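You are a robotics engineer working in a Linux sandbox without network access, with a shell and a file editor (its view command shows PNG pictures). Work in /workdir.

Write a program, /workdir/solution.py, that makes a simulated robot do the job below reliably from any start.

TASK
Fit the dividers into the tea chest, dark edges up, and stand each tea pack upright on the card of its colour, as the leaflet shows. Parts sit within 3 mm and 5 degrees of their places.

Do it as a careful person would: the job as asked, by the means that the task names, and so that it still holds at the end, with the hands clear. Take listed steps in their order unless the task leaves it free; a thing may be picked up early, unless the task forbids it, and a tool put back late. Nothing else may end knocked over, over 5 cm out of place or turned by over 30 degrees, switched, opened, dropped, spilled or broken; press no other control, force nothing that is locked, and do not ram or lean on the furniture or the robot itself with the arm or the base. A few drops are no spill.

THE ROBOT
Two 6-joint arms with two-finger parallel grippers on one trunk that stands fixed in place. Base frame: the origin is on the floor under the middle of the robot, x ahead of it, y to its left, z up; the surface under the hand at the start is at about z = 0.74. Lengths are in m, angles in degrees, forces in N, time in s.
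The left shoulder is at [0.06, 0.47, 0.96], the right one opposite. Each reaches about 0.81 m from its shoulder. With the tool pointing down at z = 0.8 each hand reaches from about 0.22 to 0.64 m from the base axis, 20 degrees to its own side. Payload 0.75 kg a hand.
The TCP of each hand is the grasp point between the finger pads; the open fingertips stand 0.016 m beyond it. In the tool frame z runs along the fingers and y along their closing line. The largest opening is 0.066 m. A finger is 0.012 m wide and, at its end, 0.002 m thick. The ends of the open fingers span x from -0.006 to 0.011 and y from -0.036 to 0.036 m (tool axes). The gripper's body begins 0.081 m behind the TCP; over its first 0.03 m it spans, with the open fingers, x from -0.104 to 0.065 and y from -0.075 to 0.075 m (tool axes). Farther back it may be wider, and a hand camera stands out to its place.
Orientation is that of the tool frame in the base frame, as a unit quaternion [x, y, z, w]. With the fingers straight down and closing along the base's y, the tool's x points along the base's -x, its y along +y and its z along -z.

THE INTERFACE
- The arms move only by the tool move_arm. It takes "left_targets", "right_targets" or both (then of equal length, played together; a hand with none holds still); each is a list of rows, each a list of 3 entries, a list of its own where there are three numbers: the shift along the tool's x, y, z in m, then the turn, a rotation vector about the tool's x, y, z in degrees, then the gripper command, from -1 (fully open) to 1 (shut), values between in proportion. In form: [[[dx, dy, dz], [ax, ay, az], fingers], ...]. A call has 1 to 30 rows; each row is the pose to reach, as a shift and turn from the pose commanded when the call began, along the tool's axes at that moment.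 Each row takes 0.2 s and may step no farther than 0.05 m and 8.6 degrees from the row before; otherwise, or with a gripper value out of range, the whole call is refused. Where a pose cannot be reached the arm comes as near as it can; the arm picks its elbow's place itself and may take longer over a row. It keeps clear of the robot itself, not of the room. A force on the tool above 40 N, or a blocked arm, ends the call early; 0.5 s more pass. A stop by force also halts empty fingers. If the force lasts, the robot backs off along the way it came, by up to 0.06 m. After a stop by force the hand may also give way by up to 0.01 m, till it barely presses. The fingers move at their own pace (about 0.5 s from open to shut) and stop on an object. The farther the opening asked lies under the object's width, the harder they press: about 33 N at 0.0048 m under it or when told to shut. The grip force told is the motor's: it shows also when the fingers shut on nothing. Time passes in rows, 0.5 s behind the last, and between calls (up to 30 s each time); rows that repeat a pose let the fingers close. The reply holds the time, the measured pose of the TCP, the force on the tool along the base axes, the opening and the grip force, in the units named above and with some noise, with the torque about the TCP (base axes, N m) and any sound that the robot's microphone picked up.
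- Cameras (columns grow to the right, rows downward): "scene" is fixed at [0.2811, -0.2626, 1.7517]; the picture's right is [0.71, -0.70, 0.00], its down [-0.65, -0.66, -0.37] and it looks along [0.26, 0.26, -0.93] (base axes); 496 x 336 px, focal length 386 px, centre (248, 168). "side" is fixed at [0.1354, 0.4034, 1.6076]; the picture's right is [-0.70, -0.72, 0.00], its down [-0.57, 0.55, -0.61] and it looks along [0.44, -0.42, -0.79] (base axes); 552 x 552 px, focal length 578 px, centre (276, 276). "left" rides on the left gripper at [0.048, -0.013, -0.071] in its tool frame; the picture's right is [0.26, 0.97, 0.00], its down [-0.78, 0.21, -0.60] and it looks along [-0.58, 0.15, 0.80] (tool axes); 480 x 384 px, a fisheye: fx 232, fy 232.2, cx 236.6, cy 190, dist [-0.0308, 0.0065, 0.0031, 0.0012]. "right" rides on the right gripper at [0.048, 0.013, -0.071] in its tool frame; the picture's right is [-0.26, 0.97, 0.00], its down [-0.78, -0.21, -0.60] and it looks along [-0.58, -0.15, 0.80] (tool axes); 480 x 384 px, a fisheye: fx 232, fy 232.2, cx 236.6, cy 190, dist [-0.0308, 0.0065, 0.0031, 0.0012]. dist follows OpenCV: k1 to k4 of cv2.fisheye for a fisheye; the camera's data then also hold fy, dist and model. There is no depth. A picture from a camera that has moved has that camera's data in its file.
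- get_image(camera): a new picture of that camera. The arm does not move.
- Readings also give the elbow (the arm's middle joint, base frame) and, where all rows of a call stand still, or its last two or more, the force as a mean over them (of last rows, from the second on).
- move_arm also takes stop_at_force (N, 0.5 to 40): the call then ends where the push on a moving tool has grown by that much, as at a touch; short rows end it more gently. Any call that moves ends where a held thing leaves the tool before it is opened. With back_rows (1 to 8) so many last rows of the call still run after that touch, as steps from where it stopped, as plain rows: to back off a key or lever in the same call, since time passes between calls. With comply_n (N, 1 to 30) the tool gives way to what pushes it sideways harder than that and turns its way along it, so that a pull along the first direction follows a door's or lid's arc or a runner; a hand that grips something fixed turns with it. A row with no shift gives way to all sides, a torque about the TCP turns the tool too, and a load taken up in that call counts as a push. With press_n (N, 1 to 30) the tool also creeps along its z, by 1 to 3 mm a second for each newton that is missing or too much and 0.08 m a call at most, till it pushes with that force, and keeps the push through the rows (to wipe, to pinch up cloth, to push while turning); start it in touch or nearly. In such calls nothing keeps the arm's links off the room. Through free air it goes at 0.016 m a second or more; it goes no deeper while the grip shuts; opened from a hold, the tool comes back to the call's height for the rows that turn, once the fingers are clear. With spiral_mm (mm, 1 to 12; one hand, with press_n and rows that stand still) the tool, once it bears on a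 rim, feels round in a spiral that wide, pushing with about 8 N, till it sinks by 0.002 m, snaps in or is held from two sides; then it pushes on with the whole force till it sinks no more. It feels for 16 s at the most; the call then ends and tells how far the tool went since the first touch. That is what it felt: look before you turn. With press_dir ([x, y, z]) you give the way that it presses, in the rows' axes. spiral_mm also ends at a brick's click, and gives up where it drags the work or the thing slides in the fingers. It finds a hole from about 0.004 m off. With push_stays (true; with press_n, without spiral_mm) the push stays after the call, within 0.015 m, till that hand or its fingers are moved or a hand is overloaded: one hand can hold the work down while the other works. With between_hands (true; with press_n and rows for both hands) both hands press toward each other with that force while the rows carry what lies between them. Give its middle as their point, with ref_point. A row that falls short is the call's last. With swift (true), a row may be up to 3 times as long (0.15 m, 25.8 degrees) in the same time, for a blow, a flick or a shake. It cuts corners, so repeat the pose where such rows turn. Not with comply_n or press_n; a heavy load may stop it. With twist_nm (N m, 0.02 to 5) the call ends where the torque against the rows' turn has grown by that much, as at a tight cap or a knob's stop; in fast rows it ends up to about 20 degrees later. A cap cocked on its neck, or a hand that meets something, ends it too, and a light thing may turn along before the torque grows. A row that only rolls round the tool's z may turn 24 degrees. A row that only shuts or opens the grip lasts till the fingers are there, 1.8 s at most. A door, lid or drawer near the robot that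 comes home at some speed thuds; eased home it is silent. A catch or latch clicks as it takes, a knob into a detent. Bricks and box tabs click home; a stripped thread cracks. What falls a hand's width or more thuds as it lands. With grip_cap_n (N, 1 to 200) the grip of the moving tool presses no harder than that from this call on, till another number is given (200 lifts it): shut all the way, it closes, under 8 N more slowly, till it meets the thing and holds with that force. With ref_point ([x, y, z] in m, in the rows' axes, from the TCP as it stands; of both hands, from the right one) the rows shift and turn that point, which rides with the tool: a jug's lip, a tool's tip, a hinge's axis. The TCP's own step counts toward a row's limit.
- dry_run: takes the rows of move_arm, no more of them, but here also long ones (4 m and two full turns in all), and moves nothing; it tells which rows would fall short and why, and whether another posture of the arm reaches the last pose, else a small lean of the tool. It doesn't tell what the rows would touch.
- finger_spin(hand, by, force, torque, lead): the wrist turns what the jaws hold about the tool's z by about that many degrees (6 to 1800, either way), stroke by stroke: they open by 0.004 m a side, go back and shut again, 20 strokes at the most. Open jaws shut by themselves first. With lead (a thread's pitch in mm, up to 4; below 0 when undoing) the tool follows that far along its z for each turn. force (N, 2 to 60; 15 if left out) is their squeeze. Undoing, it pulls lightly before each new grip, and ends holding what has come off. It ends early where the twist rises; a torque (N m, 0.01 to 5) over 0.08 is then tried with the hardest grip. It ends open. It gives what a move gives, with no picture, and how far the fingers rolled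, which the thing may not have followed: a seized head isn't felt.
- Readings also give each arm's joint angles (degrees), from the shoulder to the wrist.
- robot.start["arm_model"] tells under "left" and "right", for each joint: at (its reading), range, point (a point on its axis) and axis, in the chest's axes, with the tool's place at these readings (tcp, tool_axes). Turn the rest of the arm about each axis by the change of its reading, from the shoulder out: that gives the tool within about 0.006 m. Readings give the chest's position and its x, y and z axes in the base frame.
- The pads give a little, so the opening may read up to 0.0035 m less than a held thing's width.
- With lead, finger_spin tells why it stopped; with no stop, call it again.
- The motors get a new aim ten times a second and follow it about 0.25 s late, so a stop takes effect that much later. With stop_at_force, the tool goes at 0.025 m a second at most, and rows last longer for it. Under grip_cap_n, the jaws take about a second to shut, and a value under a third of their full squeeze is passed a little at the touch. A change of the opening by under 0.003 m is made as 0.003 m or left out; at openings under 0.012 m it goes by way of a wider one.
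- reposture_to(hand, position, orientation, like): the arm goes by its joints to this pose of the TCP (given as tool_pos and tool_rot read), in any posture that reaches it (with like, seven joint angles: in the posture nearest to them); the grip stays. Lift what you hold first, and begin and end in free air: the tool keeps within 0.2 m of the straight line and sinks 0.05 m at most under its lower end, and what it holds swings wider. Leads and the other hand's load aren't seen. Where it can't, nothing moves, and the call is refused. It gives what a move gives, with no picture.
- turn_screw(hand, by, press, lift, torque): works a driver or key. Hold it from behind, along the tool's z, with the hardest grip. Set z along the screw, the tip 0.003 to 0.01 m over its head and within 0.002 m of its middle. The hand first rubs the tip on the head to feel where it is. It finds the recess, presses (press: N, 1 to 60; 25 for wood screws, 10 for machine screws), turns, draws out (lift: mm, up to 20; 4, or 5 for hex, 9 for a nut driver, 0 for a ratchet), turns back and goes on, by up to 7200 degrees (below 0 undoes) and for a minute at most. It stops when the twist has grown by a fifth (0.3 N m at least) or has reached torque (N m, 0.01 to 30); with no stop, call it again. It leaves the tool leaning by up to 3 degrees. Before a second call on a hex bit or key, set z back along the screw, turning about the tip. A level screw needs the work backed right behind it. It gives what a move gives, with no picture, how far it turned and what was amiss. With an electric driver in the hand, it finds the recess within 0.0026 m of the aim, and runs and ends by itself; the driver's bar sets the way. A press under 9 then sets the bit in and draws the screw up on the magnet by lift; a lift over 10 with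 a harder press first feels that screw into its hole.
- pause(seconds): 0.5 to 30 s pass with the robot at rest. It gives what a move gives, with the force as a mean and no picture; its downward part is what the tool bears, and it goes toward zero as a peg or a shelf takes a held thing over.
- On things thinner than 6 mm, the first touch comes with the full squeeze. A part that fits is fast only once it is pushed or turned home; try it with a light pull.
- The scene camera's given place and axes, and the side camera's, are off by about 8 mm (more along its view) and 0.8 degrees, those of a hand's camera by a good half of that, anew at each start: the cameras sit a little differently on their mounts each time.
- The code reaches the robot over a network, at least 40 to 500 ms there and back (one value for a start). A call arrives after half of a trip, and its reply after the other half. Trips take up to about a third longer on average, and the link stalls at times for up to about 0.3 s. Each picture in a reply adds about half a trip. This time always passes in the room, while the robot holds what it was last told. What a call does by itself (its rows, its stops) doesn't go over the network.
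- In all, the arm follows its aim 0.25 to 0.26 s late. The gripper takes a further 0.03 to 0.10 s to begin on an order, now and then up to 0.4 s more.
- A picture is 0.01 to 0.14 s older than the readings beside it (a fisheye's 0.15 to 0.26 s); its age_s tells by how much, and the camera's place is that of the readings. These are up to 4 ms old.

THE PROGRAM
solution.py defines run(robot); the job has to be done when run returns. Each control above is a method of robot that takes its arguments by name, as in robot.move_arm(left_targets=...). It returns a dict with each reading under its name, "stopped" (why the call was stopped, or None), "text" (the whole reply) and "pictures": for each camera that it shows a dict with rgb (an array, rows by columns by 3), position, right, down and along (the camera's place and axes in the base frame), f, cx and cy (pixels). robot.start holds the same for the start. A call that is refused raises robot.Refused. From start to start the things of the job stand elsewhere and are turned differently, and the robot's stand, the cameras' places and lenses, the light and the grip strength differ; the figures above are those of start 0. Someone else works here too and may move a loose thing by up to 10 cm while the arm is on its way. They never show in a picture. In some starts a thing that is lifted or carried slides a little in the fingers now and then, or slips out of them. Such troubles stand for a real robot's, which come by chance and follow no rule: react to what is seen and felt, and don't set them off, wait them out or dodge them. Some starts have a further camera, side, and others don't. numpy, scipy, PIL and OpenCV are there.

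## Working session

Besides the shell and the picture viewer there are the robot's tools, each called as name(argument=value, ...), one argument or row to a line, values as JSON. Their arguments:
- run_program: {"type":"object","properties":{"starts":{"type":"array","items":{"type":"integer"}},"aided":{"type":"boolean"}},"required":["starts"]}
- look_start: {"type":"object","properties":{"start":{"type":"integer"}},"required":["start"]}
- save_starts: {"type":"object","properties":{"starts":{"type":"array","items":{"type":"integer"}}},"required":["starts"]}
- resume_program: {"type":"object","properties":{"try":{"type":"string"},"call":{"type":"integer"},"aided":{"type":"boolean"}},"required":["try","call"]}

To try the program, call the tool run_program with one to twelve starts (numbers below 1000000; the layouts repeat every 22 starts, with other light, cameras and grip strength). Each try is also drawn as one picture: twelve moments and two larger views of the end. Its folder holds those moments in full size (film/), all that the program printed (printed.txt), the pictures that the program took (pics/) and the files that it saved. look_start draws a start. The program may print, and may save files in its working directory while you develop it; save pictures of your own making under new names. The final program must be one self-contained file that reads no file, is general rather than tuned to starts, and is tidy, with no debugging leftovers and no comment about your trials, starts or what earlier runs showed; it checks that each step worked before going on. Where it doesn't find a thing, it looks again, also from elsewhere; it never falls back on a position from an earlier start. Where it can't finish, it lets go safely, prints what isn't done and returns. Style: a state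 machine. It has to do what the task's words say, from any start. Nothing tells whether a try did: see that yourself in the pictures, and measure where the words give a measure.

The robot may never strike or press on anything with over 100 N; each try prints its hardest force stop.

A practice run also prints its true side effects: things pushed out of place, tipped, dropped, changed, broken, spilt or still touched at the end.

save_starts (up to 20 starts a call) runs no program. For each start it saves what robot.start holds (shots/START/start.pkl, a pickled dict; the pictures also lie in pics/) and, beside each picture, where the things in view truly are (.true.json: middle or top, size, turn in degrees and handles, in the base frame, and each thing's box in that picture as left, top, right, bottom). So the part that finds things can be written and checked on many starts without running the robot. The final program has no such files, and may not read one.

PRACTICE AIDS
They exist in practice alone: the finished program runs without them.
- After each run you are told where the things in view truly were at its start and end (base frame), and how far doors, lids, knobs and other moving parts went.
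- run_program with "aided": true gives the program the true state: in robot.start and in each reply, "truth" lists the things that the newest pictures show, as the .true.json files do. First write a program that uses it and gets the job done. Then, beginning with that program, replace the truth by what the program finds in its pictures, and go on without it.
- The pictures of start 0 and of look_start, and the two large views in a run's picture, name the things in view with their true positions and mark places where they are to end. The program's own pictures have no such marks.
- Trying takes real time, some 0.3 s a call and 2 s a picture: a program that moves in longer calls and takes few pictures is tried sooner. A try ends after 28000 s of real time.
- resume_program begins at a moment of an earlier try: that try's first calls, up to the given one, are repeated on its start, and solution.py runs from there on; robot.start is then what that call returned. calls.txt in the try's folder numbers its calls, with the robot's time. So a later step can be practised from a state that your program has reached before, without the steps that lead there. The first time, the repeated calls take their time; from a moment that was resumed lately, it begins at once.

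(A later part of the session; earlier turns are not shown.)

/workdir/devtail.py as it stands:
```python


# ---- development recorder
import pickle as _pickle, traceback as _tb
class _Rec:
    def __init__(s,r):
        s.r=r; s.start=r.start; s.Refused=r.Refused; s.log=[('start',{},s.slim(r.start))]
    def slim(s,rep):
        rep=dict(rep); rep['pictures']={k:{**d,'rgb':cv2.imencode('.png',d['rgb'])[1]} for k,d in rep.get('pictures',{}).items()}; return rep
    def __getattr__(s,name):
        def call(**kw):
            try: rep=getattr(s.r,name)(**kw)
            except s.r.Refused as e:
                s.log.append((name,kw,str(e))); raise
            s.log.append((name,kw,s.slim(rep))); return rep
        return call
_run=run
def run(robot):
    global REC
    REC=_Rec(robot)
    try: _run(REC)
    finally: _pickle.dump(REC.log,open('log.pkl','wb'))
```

run_program(
  starts=[0,1,2,3,4,5],
  aided=true,
)

```text
start 0: the program ran to its end; ended at 873 s after 503 calls; force stops 3, the hardest at 50 N; side effects: none; picture: runs/046_start0/film.png
truly, at the start (base frame, m): long divider middle [0.591, 0.281, 0.773], turned -82.0 degrees; short divider middle [0.413, 0.256, 0.773], turned -82.0 degrees; short divider middle [0.472, 0.265, 0.773], turned -82.0 degrees; short divider middle [0.531, 0.273, 0.773], turned -82.0 degrees; black tea pack middle [0.608, -0.383, 0.785], turned -82.0 degrees; blue tea pack middle [0.486, -0.233, 0.785], turned -86.0 degrees; green tea pack middle [0.699, -0.289, 0.785], turned -86.0 degrees; yellow tea pack middle [0.507, -0.396, 0.785], turned -83.0 degrees; red tea pack middle [0.587, -0.22, 0.785], turned -85.0 degrees; orange tea pack middle [0.688, -0.207, 0.785], turned -84.0 degrees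; purple tea pack middle [0.497, -0.315, 0.785], turned -81.0 degrees; white tea pack middle [0.618, -0.302, 0.785], turned -94.0 degrees; divider holder middle [0.502, 0.269, 0.753], turned -82.0 degrees; divider tray middle [0.522, 0.271, 0.746], turned -82.0 degrees; tea chest middle [0.516, -0.015, 0.77], turned -83.0 degrees
truly, at the end (base frame, m): long divider middle [0.514, -0.014, 0.774], turned -92.0 degrees; short divider middle [0.516, 0.033, 0.774], turned -2.0 degrees; short divider middle [0.513, -0.063, 0.774], turned -2.0 degrees; short divider middle [0.514, -0.015, 0.774], turned -2.0 degrees; black tea pack middle [0.556, 0.055, 0.792], turned -92.0 degrees; blue tea pack middle [0.556, 0.009, 0.792], turned -92.0 degrees; green tea pack middle [0.553, -0.04, 0.792], turned -91.0 degrees; yellow tea pack middle [0.55, -0.089, 0.792], turned -92.0 degrees; red tea pack middle [0.48, 0.061, 0.792], turned -92.0 degrees; orange tea pack middle [0.303, -0.305, 0.757], turned -111.0 degrees; purple tea pack middle [0.497, -0.315, 0.785], turned -81.0 degrees; white tea pack middle [0.618, -0.302, 0.785], turned -94.0 degrees; breakfast tray middle [0.364, 0.742, 0.749], turned -83.0 degrees; cocoa drink box middle [0.319, -0.841, 0.757], turned 9.0 degrees; raisin box middle [0.443, -0.825, 0.75], turned 5.0 degrees
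jolt chest [67. 60.] -4
jolt chest [ 1. 50.] -6
jolt divider holder [17. 57.] -11
jolt blue pack [25. 92.] 18
jolt yellow pack [59. 75.] -10
jolt orange pack [-35. -89.] -11
jolt chest [49.  8.] 3
fit_part: the orange pack is not to be seen in the hand
check_part: the orange pack is not where it was
lettering orange pack 0.3540263
grip ((50, 180), 1) 14.74343954940358
stand True [ 0.28 -0.28  0.74] 29.999999999999996 25.834382413985903
fit_part: the right arm stopped: stopped in row 6 (right hand): the held thing left the tool; the commanded pose is now the measured one
seek_part: the orange pack was not found
seek_part: the orange pack was not found
pick_part: the right arm stopped: stopped in row 6 (right hand): the force on the tool passed its limit at 46 N (the readings are from after the stop); the commanded pose is now the measured one
seek_part: the orange pack was not found
pick_part: the right arm stopped: stopped in row 5 (right hand): the force on the tool passed its limit at 50 N (the readings are from after the stop); the commanded pose is now the measured one
pick_part: the right arm stopped: stopped in row 6 (right hand): the force on the tool passed its limit at 50 N (the readings are from after the stop); the commanded pose is now the measured one
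seek_part: the orange pack was not found
Not done: the orange pack is not in its place.
Not done: the purple pack is not in its place.
Not done: the white pack is not in its place.

start 1: the program ran to its end; ended at 1015 s after 634 calls; force stops 0; side effects: none; picture: runs/046_start1/film.png
truly, at the start (base frame, m): long divider middle [0.628, 0.297, 0.773], turned -92.0 degrees; short divider middle [0.448, 0.303, 0.773], turned -92.0 degrees; short divider middle [0.508, 0.301, 0.773], turned -92.0 degrees; short divider middle [0.568, 0.299, 0.773], turned -92.0 degrees; black tea pack middle [0.536, -0.372, 0.785], turned -91.0 degrees; blue tea pack middle [0.439, -0.205, 0.785], turned -95.0 degrees; green tea pack middle [0.64, -0.294, 0.785], turned -95.0 degrees; yellow tea pack middle [0.434, -0.369, 0.785], turned -92.0 degrees; red tea pack middle [0.541, -0.208, 0.785], turned -94.0 degrees; orange tea pack middle [0.643, -0.212, 0.785], turned -93.0 degrees; purple tea pack middle [0.437, -0.287, 0.785], turned -90.0 degrees; white tea pack middle [0.539, -0.29, 0.785], turned -89.0 degrees; tea chest middle [0.503, 0.006, 0.77], turned -92.0 degrees; divider holder middle [0.538, 0.3, 0.753], turned -92.0 degrees; divider tray middle [0.558, 0.299, 0.746], turned -92.0 degrees; tea tray middle [0.539, -0.29, 0.746], turned -92.0 degrees
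truly, at the end (base frame, m): long divider middle [0.499, 0.001, 0.774], turned -81.0 degrees; short divider middle [0.491, 0.049, 0.774], turned 9.0 degrees; short divider middle [0.507, -0.047, 0.774], turned 9.0 degrees; short divider middle [0.5, 0.001, 0.774], turned 9.0 degrees; black tea pack middle [0.527, 0.078, 0.792], turned -81.0 degrees; blue tea pack middle [0.535, 0.031, 0.792], turned -81.0 degrees; green tea pack middle [0.542, -0.017, 0.792], turned -81.0 degrees; yellow tea pack middle [0.551, -0.065, 0.792], turned -80.0 degrees; red tea pack middle [0.449, 0.065, 0.792], turned -80.0 degrees; orange tea pack middle [0.457, 0.018, 0.792], turned 98.0 degrees; purple tea pack middle [0.464, -0.028, 0.792], turned -79.0 degrees; white tea pack middle [0.472, -0.076, 0.792], turned -81.0 degrees; cocoa drink box middle [0.177, -0.779, 0.757], turned 0.0 degrees; raisin box middle [0.302, -0.783, 0.75], turned -4.0 degrees; cheese pack middle [0.417, -0.787, 0.75], turned -1.0 degrees; breakfast tray middle [0.473, 0.777, 0.749], turned -92.0 degrees
jolt chest [ 82. -38.] -10
jolt chest [ -4. -50.] 7
jolt divider holder [ 57. -19.] -4
jolt black pack [-54.  78.] 33
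jolt green pack [ 42. -85.] -17
pick_part: the green pack is not to be seen
seek_part: the green pack was not found
seek_part: the green pack was not found
seek_part: the green pack was not found
jolt red pack [-30. -90.] -34
jolt chest [ 42. -28.] 2
fit_part: the orange pack is not to be seen in the hand
check_part: the orange pack is not where it was
seek_part: the orange pack was not found
seek_part: the orange pack was not found
seek_part: the orange pack was not found
lettering orange pack 0.39167038
grip ((20, 0), 1) 23.98982557312434
stand True [ 0.28 -0.32  0.74] 119.99999999999999 24.59693126611667
jolt purple pack [28. 91.] -33

start 2: the program ran to its end; ended at 942 s after 558 calls; force stops 0; side effects: none; picture: runs/046_start2/film.png
truly, at the start (base frame, m): long divider middle [0.647, 0.193, 0.773], turned -101.0 degrees; short divider middle [0.47, 0.227, 0.773], turned -101.0 degrees; short divider middle [0.529, 0.216, 0.773], turned -101.0 degrees; short divider middle [0.588, 0.204, 0.773], turned -101.0 degrees; black tea pack middle [0.478, -0.457, 0.785], turned -98.0 degrees; blue tea pack middle [0.404, -0.278, 0.785], turned -102.0 degrees; green tea pack middle [0.592, -0.392, 0.785], turned -102.0 degrees; yellow tea pack middle [0.377, -0.44, 0.785], turned -99.0 degrees; red tea pack middle [0.504, -0.295, 0.785], turned -101.0 degrees; orange tea pack middle [0.605, -0.311, 0.785], turned -100.0 degrees; purple tea pack middle [0.39, -0.359, 0.785], turned -97.0 degrees; white tea pack middle [0.503, -0.365, 0.785], turned 45.0 degrees; tea tray middle [0.491, -0.376, 0.746], turned -99.0 degrees; tea chest middle [0.494, -0.077, 0.77], turned -99.0 degrees; divider holder middle [0.558, 0.21, 0.753],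 turned -101.0 degrees
truly, at the end (base frame, m): long divider middle [0.495, -0.05, 0.774], turned -110.0 degrees; short divider middle [0.511, -0.005, 0.774], turned -19.0 degrees; short divider middle [0.478, -0.096, 0.774], turned -20.0 degrees; short divider middle [0.495, -0.05, 0.774], turned -19.0 degrees; black tea pack middle [0.555, 0.003, 0.792], turned -110.0 degrees; blue tea pack middle [0.54, -0.041, 0.792], turned -110.0 degrees; green tea pack middle [0.524, -0.088, 0.792], turned -110.0 degrees; yellow tea pack middle [0.505, -0.131, 0.792], turned -111.0 degrees; red tea pack middle [0.483, 0.032, 0.792], turned -109.0 degrees; orange tea pack middle [0.467, -0.016, 0.792], turned -109.0 degrees; purple tea pack middle [0.449, -0.06, 0.792], turned -109.0 degrees; white tea pack middle [0.432, -0.106, 0.792], turned 70.0 degrees; raisin box middle [0.193, -0.834, 0.75], turned -11.0 degrees; cocoa drink box middle [0.07, -0.813, 0.757], turned -7.0 degrees; cheese pack middle [0.306, -0.852, 0.75], turned -8.0 degrees; tea tray middle [0.491, -0.376, 0.746], turned -99.0 degrees
jolt chest [ 73. -53.] 9
jolt divider holder [-59. -13.] 4
jolt chest [32. 38.] 4
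jolt blue pack [ 35. -88.] 11
jolt yellow pack [89. 32.] 3
pick_part: the yellow pack is not to be seen
seek_part: the yellow pack was not found
seek_part: the yellow pack was not found
jolt orange pack [ -9. -95.] -16
pick_part: the orange pack is not to be seen
jolt chest [ 2. 50.] -7
check_part: the purple pack is not where it was
jolt white pack [  5. -95.] -28
pick_part: the white pack is not to be seen

start 3: the program ran to its end; ended at 588 s after 361 calls; force stops 0; side effects: none; picture: runs/046_start3/film.png
truly, at the start (base frame, m): long divider middle [0.55, 0.304, 0.773], turned -76.0 degrees; short divider middle [0.375, 0.26, 0.773], turned -76.0 degrees; short divider middle [0.433, 0.275, 0.773], turned -76.0 degrees; short divider middle [0.492, 0.289, 0.773], turned -76.0 degrees; black tea pack middle [0.645, -0.385, 0.785], turned -76.0 degrees; blue tea pack middle [0.51, -0.248, 0.785], turned -80.0 degrees; green tea pack middle [0.727, -0.282, 0.785], turned -80.0 degrees; yellow tea pack middle [0.546, -0.408, 0.785], turned -77.0 degrees; red tea pack middle [0.609, -0.225, 0.785], turned -79.0 degrees; orange tea pack middle [0.708, -0.202, 0.785], turned -78.0 degrees; purple tea pack middle [0.528, -0.328, 0.785], turned -75.0 degrees; white tea pack middle [0.627, -0.305, 0.785], turned -74.0 degrees; cocoa drink box middle [0.402, -0.869, 0.757], turned 15.0 degrees; raisin box middle [0.524, -0.841, 0.75], turned 11.0 degrees; divider holder middle [0.463, 0.282, 0.753], turned -76.0 degrees; divider tray middle [0.482, 0.287, 0.746], turned -76.0 degrees
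truly, at the end (base frame, m): long divider middle [0.522, -0.029, 0.774], turned -93.0 degrees; short divider middle [0.525, 0.019, 0.774], turned -3.0 degrees; short divider middle [0.52, -0.077, 0.774], turned -3.0 degrees; short divider middle [0.523, -0.029, 0.774], turned -3.0 degrees; black tea pack middle [0.565, 0.04, 0.792], turned -93.0 degrees; blue tea pack middle [0.565, -0.006, 0.792], turned -93.0 degrees; green tea pack middle [0.558, -0.055, 0.792], turned -94.0 degrees; yellow tea pack middle [0.556, -0.103, 0.792], turned -94.0 degrees; red tea pack middle [0.487, 0.044, 0.792], turned -94.0 degrees; orange tea pack middle [0.743, -0.197, 0.789], turned -79.0 degrees; purple tea pack middle [0.528, -0.328, 0.785], turned -75.0 degrees; white tea pack middle [0.627, -0.305, 0.785], turned -74.0 degrees; breakfast tray middle [0.293, 0.711, 0.749], turned -77.0 degrees; cocoa drink box middle [0.402, -0.869, 0.757], turned 15.0 degrees
jolt chest [ 78. -45.] 2
jolt chest [ -2. -50.] -1
jolt divider holder [-44. -41.] 6
jolt black pack [-81.  49.] 33
jolt green pack [-93. -18.] -8
jolt red pack [ 94. -14.] 30
pick_part: the red pack is not to be seen
jolt chest [49.  7.] 10
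fit_part: the orange pack is not to be seen in the hand
fit_part: the orange pack is not to be seen in the hand
fit_part: the orange pack is not to be seen in the hand
fit_part: the orange pack is not to be seen in the hand
Not done: the orange pack is not in its place.
Not done: the purple pack is not in its place.
Not done: the white pack is not in its place.

start 4: the program ran to its end; ended at 98 s after 62 calls; force stops 0; side effects: none; picture: runs/046_start4/film.png
truly, at the start (base frame, m): long divider middle [0.58, 0.294, 0.773], turned -78.0 degrees; short divider middle [0.403, 0.258, 0.773], turned -78.0 degrees; short divider middle [0.462, 0.27, 0.773], turned -78.0 degrees; short divider middle [0.521, 0.282, 0.773], turned -78.0 degrees; black tea pack middle [0.628, -0.374, 0.785], turned -80.0 degrees; blue tea pack middle [0.501, -0.229, 0.785], turned -84.0 degrees; green tea pack middle [0.715, -0.277, 0.785], turned -84.0 degrees; yellow tea pack middle [0.528, -0.391, 0.785], turned -81.0 degrees; red tea pack middle [0.601, -0.213, 0.785], turned -83.0 degrees; orange tea pack middle [0.702, -0.196, 0.785], turned -82.0 degrees; purple tea pack middle [0.514, -0.31, 0.785], turned -79.0 degrees; white tea pack middle [0.615, -0.293, 0.785], turned -78.0 degrees; divider holder middle [0.492, 0.276, 0.753], turned -78.0 degrees; tea chest middle [0.522, -0.01, 0.77], turned -81.0 degrees; divider tray middle [0.511, 0.28, 0.746], turned -78.0 degrees; cocoa drink box middle [0.357, -0.844, 0.757], turned 11.0 degrees
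truly, at the end (base frame, m): long divider middle [0.58, 0.294, 0.773], turned -78.0 degrees; short divider middle [0.403, 0.258, 0.773], turned -78.0 degrees; short divider middle [0.462, 0.27, 0.773], turned -78.0 degrees; short divider middle [0.521, 0.282, 0.773], turned -78.0 degrees; black tea pack middle [0.628, -0.374, 0.785], turned -80.0 degrees; blue tea pack middle [0.501, -0.229, 0.785], turned -84.0 degrees; green tea pack middle [0.715, -0.277, 0.785], turned -84.0 degrees; yellow tea pack middle [0.528, -0.391, 0.785], turned -81.0 degrees; red tea pack middle [0.601, -0.213, 0.785], turned -83.0 degrees; orange tea pack middle [0.702, -0.196, 0.785], turned -82.0 degrees; purple tea pack middle [0.514, -0.31, 0.785], turned -79.0 degrees; white tea pack middle [0.615, -0.293, 0.785], turned -78.0 degrees; breakfast tray middle [0.34, 0.74, 0.749], turned -81.0 degrees; cocoa drink box middle [0.357, -0.844, 0.757], turned 11.0 degrees
jolt chest [-81. -40.] -13
bring_chest: the chest is not to be seen
bring_chest: the chest is not to be seen
bring_chest: the chest is not to be seen
bring_chest: the chest is not to be seen
Not done: the long divider is not in its place.
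Not done: the middle divider is not in its place.
Not done: the right divider is not in its place.
Not done: the left divider is not in its place.
Not done: the black pack is not in its place.
Not done: the blue pack is not in its place.
Not done: the green pack is not in its place.
Not done: the yellow pack is not in its place.
Not done: the red pack is not in its place.
Not done: the orange pack is not in its place.
Not done: the purple pack is not in its place.
Not done: the white pack is not in its place.

start 5: the program ran to its end; ended at 162 s after 105 calls; force stops 0; side effects: none; picture: runs/046_start5/film.png
truly, at the start (base frame, m): long divider middle [0.648, 0.236, 0.773], turned -96.0 degrees; short divider middle [0.469, 0.255, 0.773], turned -96.0 degrees; short divider middle [0.529, 0.248, 0.773], turned -96.0 degrees; short divider middle [0.588, 0.242, 0.773], turned -96.0 degrees; black tea pack middle [0.507, -0.425, 0.785], turned -95.0 degrees; blue tea pack middle [0.423, -0.251, 0.785], turned -99.0 degrees; green tea pack middle [0.617, -0.354, 0.785], turned -99.0 degrees; yellow tea pack middle [0.406, -0.414, 0.785], turned -96.0 degrees; red tea pack middle [0.525, -0.262, 0.785], turned -98.0 degrees; orange tea pack middle [0.626, -0.273, 0.785], turned -97.0 degrees; purple tea pack middle [0.414, -0.333, 0.785], turned -94.0 degrees; white tea pack middle [0.516, -0.343, 0.785], turned -93.0 degrees; tea tray middle [0.516, -0.343, 0.746], turned -96.0 degrees; tea chest middle [0.502, -0.045, 0.77], turned -96.0 degrees; divider holder middle [0.559, 0.245, 0.753], turned -96.0 degrees; divider tray middle [0.578, 0.243, 0.746], turned -96.0 degrees
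truly, at the end (base frame, m): long divider middle [0.65, 0.236, 0.773], turned -96.0 degrees; short divider middle [0.471, 0.255, 0.773], turned -96.0 degrees; short divider middle [0.531, 0.248, 0.773], turned -96.0 degrees; short divider middle [0.591, 0.242, 0.773], turned -96.0 degrees; black tea pack middle [0.507, -0.425, 0.785], turned -95.0 degrees; blue tea pack middle [0.423, -0.251, 0.785], turned -99.0 degrees; green tea pack middle [0.617, -0.354, 0.785], turned -99.0 degrees; yellow tea pack middle [0.406, -0.414, 0.785], turned -96.0 degrees; red tea pack middle [0.525, -0.262, 0.785], turned -98.0 degrees; orange tea pack middle [0.626, -0.273, 0.785], turned -97.0 degrees; purple tea pack middle [0.414, -0.333, 0.785], turned -94.0 degrees; white tea pack middle [0.516, -0.343, 0.785], turned -93.0 degrees; raisin box middle [0.244, -0.817, 0.75], turned -8.0 degrees; cocoa drink box middle [0.12, -0.804, 0.757], turned -4.0 degrees; cheese pack middle [0.358, -0.829, 0.75], turned -5.0 degrees; breakfast tray middle [0.529, 0.726, 0.749], turned -96.0 degrees
jolt chest [-90.   3.] -13
bring_chest: the chest is not to be seen
bring_chest: the chest is not to be seen
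bring_chest: the chest is not to be seen
bring_chest: the chest is not to be seen
return_chest: the chest is not to be seen
return_chest: the chest is not to be seen
return_chest: the chest is not to be seen
return_chest: the chest is not to be seen
Not done: the long divider is not in its place.
Not done: the middle divider is not in its place.
Not done: the right divider is not in its place.
Not done: the left divider is not in its place.
Not done: the black pack is not in its place.
Not done: the blue pack is not in its place.
Not done: the green pack is not in its place.
Not done: the yellow pack is not in its place.
Not done: the red pack is not in its place.
Not done: the orange pack is not in its place.
Not done: the purple pack is not in its place.
Not done: the white pack is not in its place.
Not done: the chest is not back where it stood.
```

```bash
cd /workdir && ls && wc -l src/* && cat build.sh && cat tail_jolt.py
```

```text
an1.pkl
an1.py
an2.py
base_dev.py
build.sh
bundle.py
chestfit.pkl
cmp.py
collect.py
devtail.py
dv.py
e1.py
ed.py
endcheck.py
ends.py
ends2.py
ends3.py
ex.py
exp1.py
exp2.py
exp3.py
exp_drop.py
exp_park.py
fc.py
fc2.py
final_v1.py
final_v2.py
fing0.pkl
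fing1.pkl
first.py
fitchest.py
fitfinger.py
fsets.py
held.py
kin.py
kinfit.pkl
lib.py
mont.py
moved.py
near.py
off.pkl
oor.py
pics
pics.py
reach.py
replay.py
runs
seeks.py
shots
show.py
solution.py
src
src_v1
src_v2
src_v3
src_v4
src_v5
src_v6
start0
sv.py
t_a.py
t_b1.py
t_b2.py
t_c2.py
t_c3.py
t_c4.py
t_c5.py
t_c6.py
t_c7.py
t_cal.py
t_collect.py
t_dims.py
t_dims2.py
t_dims3.py
t_dims4.py
t_dv.py
t_first.py
t_held.py
t_held2.py
t_home.py
t_joint.py
t_k1.py
t_k2.py
t_kin.py
t_lag.py
t_lag2.py
t_lag3.py
t_lag4.py
t_lay.py
t_off.py
t_off2.py
t_p2.py
t_packs.py
t_r1.py
t_r2.py
t_scene.py
t_seek.py
t_sv.py
t_weak.py
t_z.py
tail_drop.py
tail_dry.py
tail_faces.py
tail_far.py
tail_jolt.py
tail_sv.py
tail_topple.py
tr.sh
trace.py
trall.sh
truth.py
tt.py
unused.py
v
views.pkl
vis.py
weak.py
   95 src/10_geometry.py
  323 src/20_vision.py
  166 src/30_parts.py
  212 src/40_arm.py
  300 src/50_world.py
  437 src/60_skills.py
  314 src/90_job.py
 1847 total
#!/bin/bash
# build.sh final | build.sh dev [mainfile]
cd /workdir
if [ "$1" = final ]; then cat src/[1-9]*.py | grep -v "# DEV" > solution.py; else cat src/[1-8]*.py ${2:-src/9*.py} devtail.py > solution.py; fi
python3 -c "import ast;ast.parse(open('solution.py').read())" && wc -l solution.py


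def run(robot):
    job = Job(robot); w = job.world
    rng = np.random.default_rng(int(abs(robot.start["right_tool_pos"][0]) * 1e4))
    seen = set()

    def jolt(thing, far, yaw, angles=(0, 360)):
        a = np.radians(rng.uniform(*angles)); d = far * np.array([np.cos(a), np.sin(a)]); t = rng.uniform(-yaw, yaw)
        thing.frame = shift(*d) @ thing.frame @ turn("z", t)
        print("jolt", thing.name, (d * 1000).round(), round(t))

    def hook(name, action):
        real = getattr(job, name)
        def state():
            if (name, job.part) not in seen:
                seen.add((name, job.part)); action()
            return real()
        state.__name__ = name
        job.agenda = [state if s == real else s for s in job.agenda]; setattr(job, name, state)

    k = rng.integers(4); m = rng.integers(8)
    hook("bring_chest", lambda: (job.homes.setdefault(w.chest, w.chest.standing()), jolt(w.chest, 0.09, 15)))
    hook("pick_part", lambda: jolt(job.part, 0.095, 40) if job.part in w.packs[k % 2::2] else job.part is w.dividers[k] and jolt(w.holder, 0.06, 12))
    hook("fit_part", lambda: job.part in (w.dividers[3 - k], w.packs[m]) and jolt(w.chest, 0.05, 10, (-100, 100)))
    job.run()
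```

```bash
cd /workdir && cat src/50_world.py
```

```text
# ---------------------------------------------------------------- what is where

class Thing:
    """A thing and its pose. It moves along with its carrier: a hand, a tray, the holder or the chest."""

    def __init__(self, name, shape, layers=None, level=0.0):
        self.name, self.shape, self.layers = name, shape, layers
        self.level = TABLE + level * MM
        self.solid = shape(None)
        self.carrier, self.local, self.astray = None, None, False

    @property
    def frame(self):
        return self.local if self.carrier is None else self.carrier.frame @ self.local

    @frame.setter
    def frame(self, frame):
        self.local = frame if self.carrier is None else inverse(self.carrier.frame) @ frame

    def ride(self, carrier):
        frame = self.frame
        self.carrier = carrier
        self.frame = frame

    def standing(self):
        return shift(*self.frame[:2, 3], self.level) @ turn("z", heading(self.frame))


class Part(Thing):
    """A thing that goes into the chest; seat is its place there, origin where it was picked up."""

    def __init__(self, name, shape, colour, size, seat=None):
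        super().__init__(name, shape, box_layers(colour, size), TRAY_FLOOR)
        self.colour, self.size, self.middle = colour, size, offset(z=size[2] / 2)
        self.seat, self.origin, self.checked = seat, None, False

    def lying(self):
        return self.frame[2, 2] < 0.75

    def error(self):
        """How far (mm) its middle is from its place in the chest; 5 degrees count as 3 mm."""
        distance, angle = gap(self.local @ self.middle, self.seat @ self.middle)
        return max(distance / MM, 0.6 * angle)


class Divider(Part):
    WIDTH, OPENING, RELEASE, FORCE, DEPTH, LIFT, TOLERANCE = THICKNESS, 30.0, 18.0, 200, 24.0, 72.0, 2.6
    LEANS, PLAY = (5, 10, 15, 20, 25), ((1.5, 1.5, 1), (2, 0.3, 1))
    ATTITUDES = np.eye(4), turn("x", 90), turn("x", -90)

    def __init__(self, name, length, seat):
        size = np.array([length, THICKNESS, DIVIDER_TOP])
        super().__init__(f"{name} divider", lambda eye: divider_shape(length, eye), "wood", size, seat)
        self.length = length

    def hold(self, lean, depth=DEPTH):
        return offset(-PITCH / 2, 0, DIVIDER_TOP - depth) @ leaning(lean)

    def flat_holds(self):
        """The ways to take it across its height while it lies on a face."""
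        face = self.middle @ turn("x", -90 * np.sign(self.frame[2, 1]))
        for x, lean, end, spin in product((PITCH / 2, self.length / 2 - 9), (0, 25), (-1, 1), (0, 180)):
            yield face @ offset(end * x, 0, -2.5) @ turn("y", end * lean) @ turn("z", spin) @ leaning(0)


class Pack(Part):
    WIDTH, OPENING, RELEASE, FORCE, DEPTH, LIFT, TOLERANCE = PACK[1], 54.0, 39.0, 10, 25.0, 110.0, 2.0
    LEANS, PLAY = range(10, 46, 4), ((2, 2, 0.3), (0.3, 0.3, 2))
    ATTITUDES = np.eye(4), turn("x", 90), turn("y", 90)
    TIPPED = (20, 0), (30, 0), (40, 0), (40, 180), (50, 180), (0, 0), (0, 180), (-25, 0), (-25, 180)
    CREEP = 0.4  # how far it lags behind when the chest is pushed home

    def __init__(self, colour):
        super().__init__(f"{colour} pack", lambda eye: pack_shape(colour, eye), colour, PACK)

    def hold(self, lean, depth=DEPTH):
        return offset(0.5 * depth * np.tan(np.radians(lean)), 0, PACK[2] - depth) @ leaning(lean)

    def upper_face(self):
        """While it lies: the frame of its upper face, with x toward the pack's top, and that face's width."""
        beds = (self.middle @ turn("z", angle) @ turn("y", -90) for angle in range(0, 360, 90))
        bed = max(beds, key=lambda bed: (self.frame @ bed)[2, 2])
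        _, width, height = PACK @ abs(bed[:3, :3])
        return bed @ offset(z=height / 2), width

    def swap_ends(self):
        self.local = self.local @ offset(z=PACK[2]) @ turn("x", 180)


class World:
    """The things of the job, and the ways to find them in pictures."""

    def __init__(self):
        self.chest = Thing("chest", chest_shape, chest_layers())
        self.holder = Thing("divider holder", holder_shape, holder_layers(), TRAY_FLOOR)
        self.divider_tray = Thing("divider tray", tray_shape, tray_layers())
        self.tea_tray = Thing("tea tray", tray_shape, tray_layers())
        self.dividers = [Divider("long", LONG, offset(z=FLOOR) @ turn("z", -90))]
        for name, y in ("middle", 0), ("right", -PITCH), ("left", PITCH):
            self.dividers.append(Divider(name, SHORT, offset(0, y, FLOOR)))
        self.packs = [Pack(colour) for colour in COLOURS]
        self.fixtures = fixtures_shape()
        self.random = np.random.default_rng(0)

    def things(self):
        return [self.chest, self.holder, self.divider_tray, self.tea_tray, *self.dividers, *self.packs]

    def surroundings(self, thing, frame):
        """The solid of the other things near a frame, measured from that frame."""
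        shape = Shape()
        for other in self.things():
            if thing not in (other, other.carrier) and gap(frame, other.frame)[0] < 0.25:
                shape.add(other.solid, inverse(frame) @ other.frame, edges=False)
        return shape

    def room(self, thing, tool, opening):
        """The gap (mm) between a hand that takes the thing and everything else."""
        obstacles = self.surroundings(thing, tool).add(self.fixtures, inverse(tool))
        return obstacles.distance(hand_points(opening)).min() / MM

    def survey(self, views):
        """Find everything roughly in pictures of the whole bench."""
        def find(thing, area, least, headings=range(-45, 45, 3)):
            finds = (search(view, thing.layers, thing.level, area, headings) for view in views)
            thing.frame, score = max(finds, key=lambda found: found[1])
            if score < least:
                raise Setback(f"the {thing.name} was not found")
            return thing.frame[:2, 3]

        def rule_out(thing, half_x, half_y, heights):
            for view in views:
                view.cover(MM * np.array([*product((-half_x, half_x), (-half_y, half_y), heights)]), thing.frame, 1)

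        find(self.divider_tray, around(find(self.holder, BENCH, 0.4), 0.07), 0.0)
        rule_out(self.holder, HOLDER_X + 5, LONG / 2 + 5, (0, HOLDER_FLOOR + DIVIDER_TOP))
        find(self.chest, BENCH, 0.85)
        rule_out(self.chest, CHEST_X + 5, CHEST_Y + 5, (0, CHEST_TOP))
        spots = [find(pack, BENCH, 0.0, range(-90, 90, 30)) for pack in self.packs if pack.colour in HUES]
        middle = find(self.tea_tray, around(np.median(spots, axis=0), 0.1), 0.0)
        for pack in sorted(self.packs, key=lambda pack: COLOURS.index(pack.colour)):
            find(pack, around(middle, 0.16), 0.3, range(-90, 90, 10))
            rule_out(pack, *PACK[:2] / 2, PACK[2:])
        for divider, x in zip(self.dividers, HOLDER_SLOTS[::-1]):
            divider.carrier, divider.local = self.holder, offset(x, 0, HOLDER_FLOOR) @ turn("z", -90)

    def fit(self, view, thing, frame, covariance, loaded=True):
        """Fit a thing's outline; with loaded, the edges of the parts that it carries count too."""
        def outline(eye):
            shape = thing.shape(eye).add(self.surroundings(thing, frame), np.eye(4))
            for part in self.dividers + self.packs:
                if part.carrier is thing:
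                    seen = part.shape(carry(inverse(part.local), eye)) if part in self.packs else part.solid
                    shape.add(seen, part.local, loaded)
            return shape

        return Fit(view, outline, frame, covariance)

    def fit_widely(self, view, thing, frame, covariance, starts):
        """The best of several fits that start from poses scattered by the covariance."""
        steps = self.random.multivariate_normal(np.zeros(6), covariance, starts)
        fits = (self.fit(view, thing, frame @ from_vector(step), covariance / 4) for step in steps)
        return max(fits, key=lambda fit: fit.quality)

    def locate(self, view, thing, rough=False):
        """Find a standing thing near its last place or, failing that, anywhere within 12 cm of it."""
        def guesses():
            yield start
            headings = heading(start) + np.arange(-90, 90, 6)
            found, score = search(view, thing.layers, thing.level, around(start[:2, 3], 0.12), headings)
            if score > 0.2:
                yield found
            if thing in (self.chest, self.holder):
                yield from [best.frame @ offset(*step) for step in ((0, PITCH), (0, -PITCH), (PITCH, 0), (-PITCH, 0))]

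        wide = doubt(12, 3) if rough else doubt((10, 10, 2), (0.6, 0.6, 8 if thing in self.packs else 3))
        start = thing.frame if rough else thing.standing()
        best = self.fit(view, thing, start, doubt(8, 1) if rough else doubt(2, (0.5, 0.5, 1)))
        for guess in guesses():
            if best.quality > 0.75:
                break
            fit = self.fit(view, thing, guess, wide)
            best = fit if fit.quality > best.quality + 0.02 else best
        if best.quality < (0.7 if rough else 0.5):
            raise Setback(f"the {thing.name} is not to be seen")
        thing.frame = best.frame

    def follow_chest(self, view):
        """Keep track of the chest while a held part hides most of it."""
        close, wide = (self.fit(view, self.chest, self.chest.frame, doubt(*play, offset(z=LINING_TOP)), loaded=False)
                       for play in (((1, 1, 0.6), (0.15, 0.15, 0.4)), (2.5, (0.3, 0.3, 0.6))))
        fit = wide if wide.quality > close.quality + 0.08 else close
        if fit.found > 0.62 * fit.count:
            self.chest.frame = fit.frame
        elif fit.count > 50:
            self.locate(view, self.chest)

    def find(self, view, thing):
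        """Find a thing again: standing free, in the chest, in the holder, or astray."""
        if thing.carrier is None and not thing.astray:
            return self.locate(view, thing)
        if thing.carrier is self.chest:
            self.follow_chest(view)
        if thing.carrier is self.holder:
            self.locate(view, self.holder)
        seated = thing.carrier in (self.chest, self.holder)
        fit = self.fit(view, thing, thing.frame, doubt(*thing.PLAY) if seated else doubt(2, 1.5, thing.middle))
        if not seated and fit.quality < 0.6:
            fit = self.fit_widely(view, thing, thing.frame, doubt(4, 3, thing.middle), 12)
        if fit.quality < 0.5:
            raise Setback(f"the {thing.name} is not where it was")
        thing.frame = fit.frame

    def landings(self, view, part, reach):
        """The poses in which a part may have come down near its last place, judged by its colour."""
        view, area = deepcopy(view), around(part.frame[:2, 3], reach)
        if part in self.dividers:
            for thing in {self.holder, *self.dividers} - {part}:
                for frame, low, high in thing.solid.boxes:
                    view.cover(list(product(*zip(low, high))), thing.frame @ frame, 1)
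        for attitude, level in product(part.ATTITUDES, (TRAY_FLOOR, TRAY_FLOOR + HOLDER_TOP, CHEST_TOP)):
            size = abs(attitude[:3, :3]) @ part.size
            found, score = search(view, box_layers(part.colour, size), TABLE + level * MM, area, range(-90, 90, 6))
            if score > 0.1:
                yield found @ offset(z=size[2] / 2) @ attitude @ inverse(part.middle)

    def seek(self, views, part, reach):
        """Find a lost part: the pose on which the views agree best, and where no other part is."""
        def agreement(frame, covariance=doubt(0.7, 0.5)):
            if self.surroundings(part, frame @ part.middle @ offset(15)).distance(np.zeros(3)) < 0.2 * part.WIDTH * MM:
                return 0.0
            return np.mean([self.fit(view, part, frame, covariance).quality for view in views])

        def refined(frame):
            covariance = doubt(5, (10, 3, 3), part.middle)
            for view in views:
                fit = self.fit(view, part, frame, covariance)
                frame, covariance = fit.frame, 4 * fit.covariance + doubt(1, 1)
            return agreement(frame), frame

        seat = self.chest.frame @ part.seat
        guesses = [part.frame, part.origin, seat, *self.landings(views[0], part, reach)]
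        found = [refined(guess) for guess in guesses if guess is not None]
        for view, rank in product(2 * views, (0, 1, 2)):
            found.sort(key=lambda entry: -entry[0])
            quality, best = found[0]
            if quality < 0.8:
                found.append(refined(self.fit_widely(view, part, found[rank][1], doubt(12, 10, part.middle), 10).frame))
        self.dev = quality  # DEV
        fell_back = part.origin is not None and np.less(gap(best, part.origin), (0.02, 10)).all()
        if agreement(seat, doubt(*part.PLAY)) > max(0.55, quality - 0.08):
            part.carrier, part.local = self.chest, part.seat
        elif quality > (0.45 if fell_back else 0.62):
            part.carrier, part.local, part.astray = None, best, True
        else:
            raise Setback(f"the {part.name} was not found")

    def locate_held(self, view, part):
        """Find how a part sits between the fingers, where it can slide and swing."""
        swing = np.degrees(np.arctan2(-part.local[2, 0], part.local[0, 0]))
        part.local = shift(part.local[0, 3], 0, part.local[2, 3]) @ turn("y", swing)
        tips = inverse(part.local) @ FINGERTIPS
        best = self.fit(view, part, part.frame, doubt((0.7, 0.3, 0.7), (0.4, 0.7, 0.4), tips))
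        if best.quality < 0.85:
            slid = max((self.fit(view, part, part.frame @ offset(x, 0, z), doubt((2.5, 0.4, 4), (0.5, 5, 0.5), tips))
                        for x, z in product((-5, 0, 5), (0, -6, -12))), key=lambda fit: fit.quality)
            best = slid if slid.quality > best.quality + 0.08 else best
        if best.quality < 0.35:
            raise Setback(f"the {part.name} is not to be seen in the hand")
        part.frame = best.frame

    def colours(self, view, solid, frame, points):
        """The colours of those points of a frame that neither the solid nor the fingers hide."""
        shape = Shape().add(solid, np.eye(4), edges=False)
        shape.points, pixels = points, view.pixels(points, frame)[None]
        shown = shape.visible(carry(inverse(frame), view.place[:3, 3])) & (view.sample(view.free, pixels)[0] > 0)
        return view.sample(view.rgb, pixels)[0, shown]

    def lettering(self, view, pack):
        """How much the middle of a pack's top differs from its sides, or None if it is hidden."""
        solid = self.surroundings(pack, pack.frame).add(pack.solid, np.eye(4))
        bands = [self.colours(view, solid, pack.frame, patch(22, 2, PACK[2], at=(0, y))) for y in (0, -10, 10)]
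        if min(map(len, bands)) < 15:
            return None
        middle, *sides = (band.mean(0) for band in bands)
        return np.linalg.norm(middle - np.mean(sides, 0)) / np.linalg.norm(middle + 10)

    def read_cards(self, views):
        """Give each pack the compartment whose card has its colour; views are (view, pose of the chest)."""
        scores = []
        for compartment in COMPARTMENTS:
            card = patch(CARD_X - 4, CARD_Y - 4, FLOOR, at=compartment)
            colours = np.vstack([self.colours(view, self.chest.solid, frame, card) for view, frame in views])
            if not len(colours):
                raise Setback("a card is not to be seen")
            scores.append([likeness([colours], pack.colour).mean() for pack in self.packs])
        self.packs = [self.packs[index] for index in linear_sum_assignment(scores, maximize=True)[1]]
        for pack, compartment in zip(self.packs, COMPARTMENTS):
            pack.seat = offset(*compartment, FLOOR) @ offset(pack.CREEP)
```

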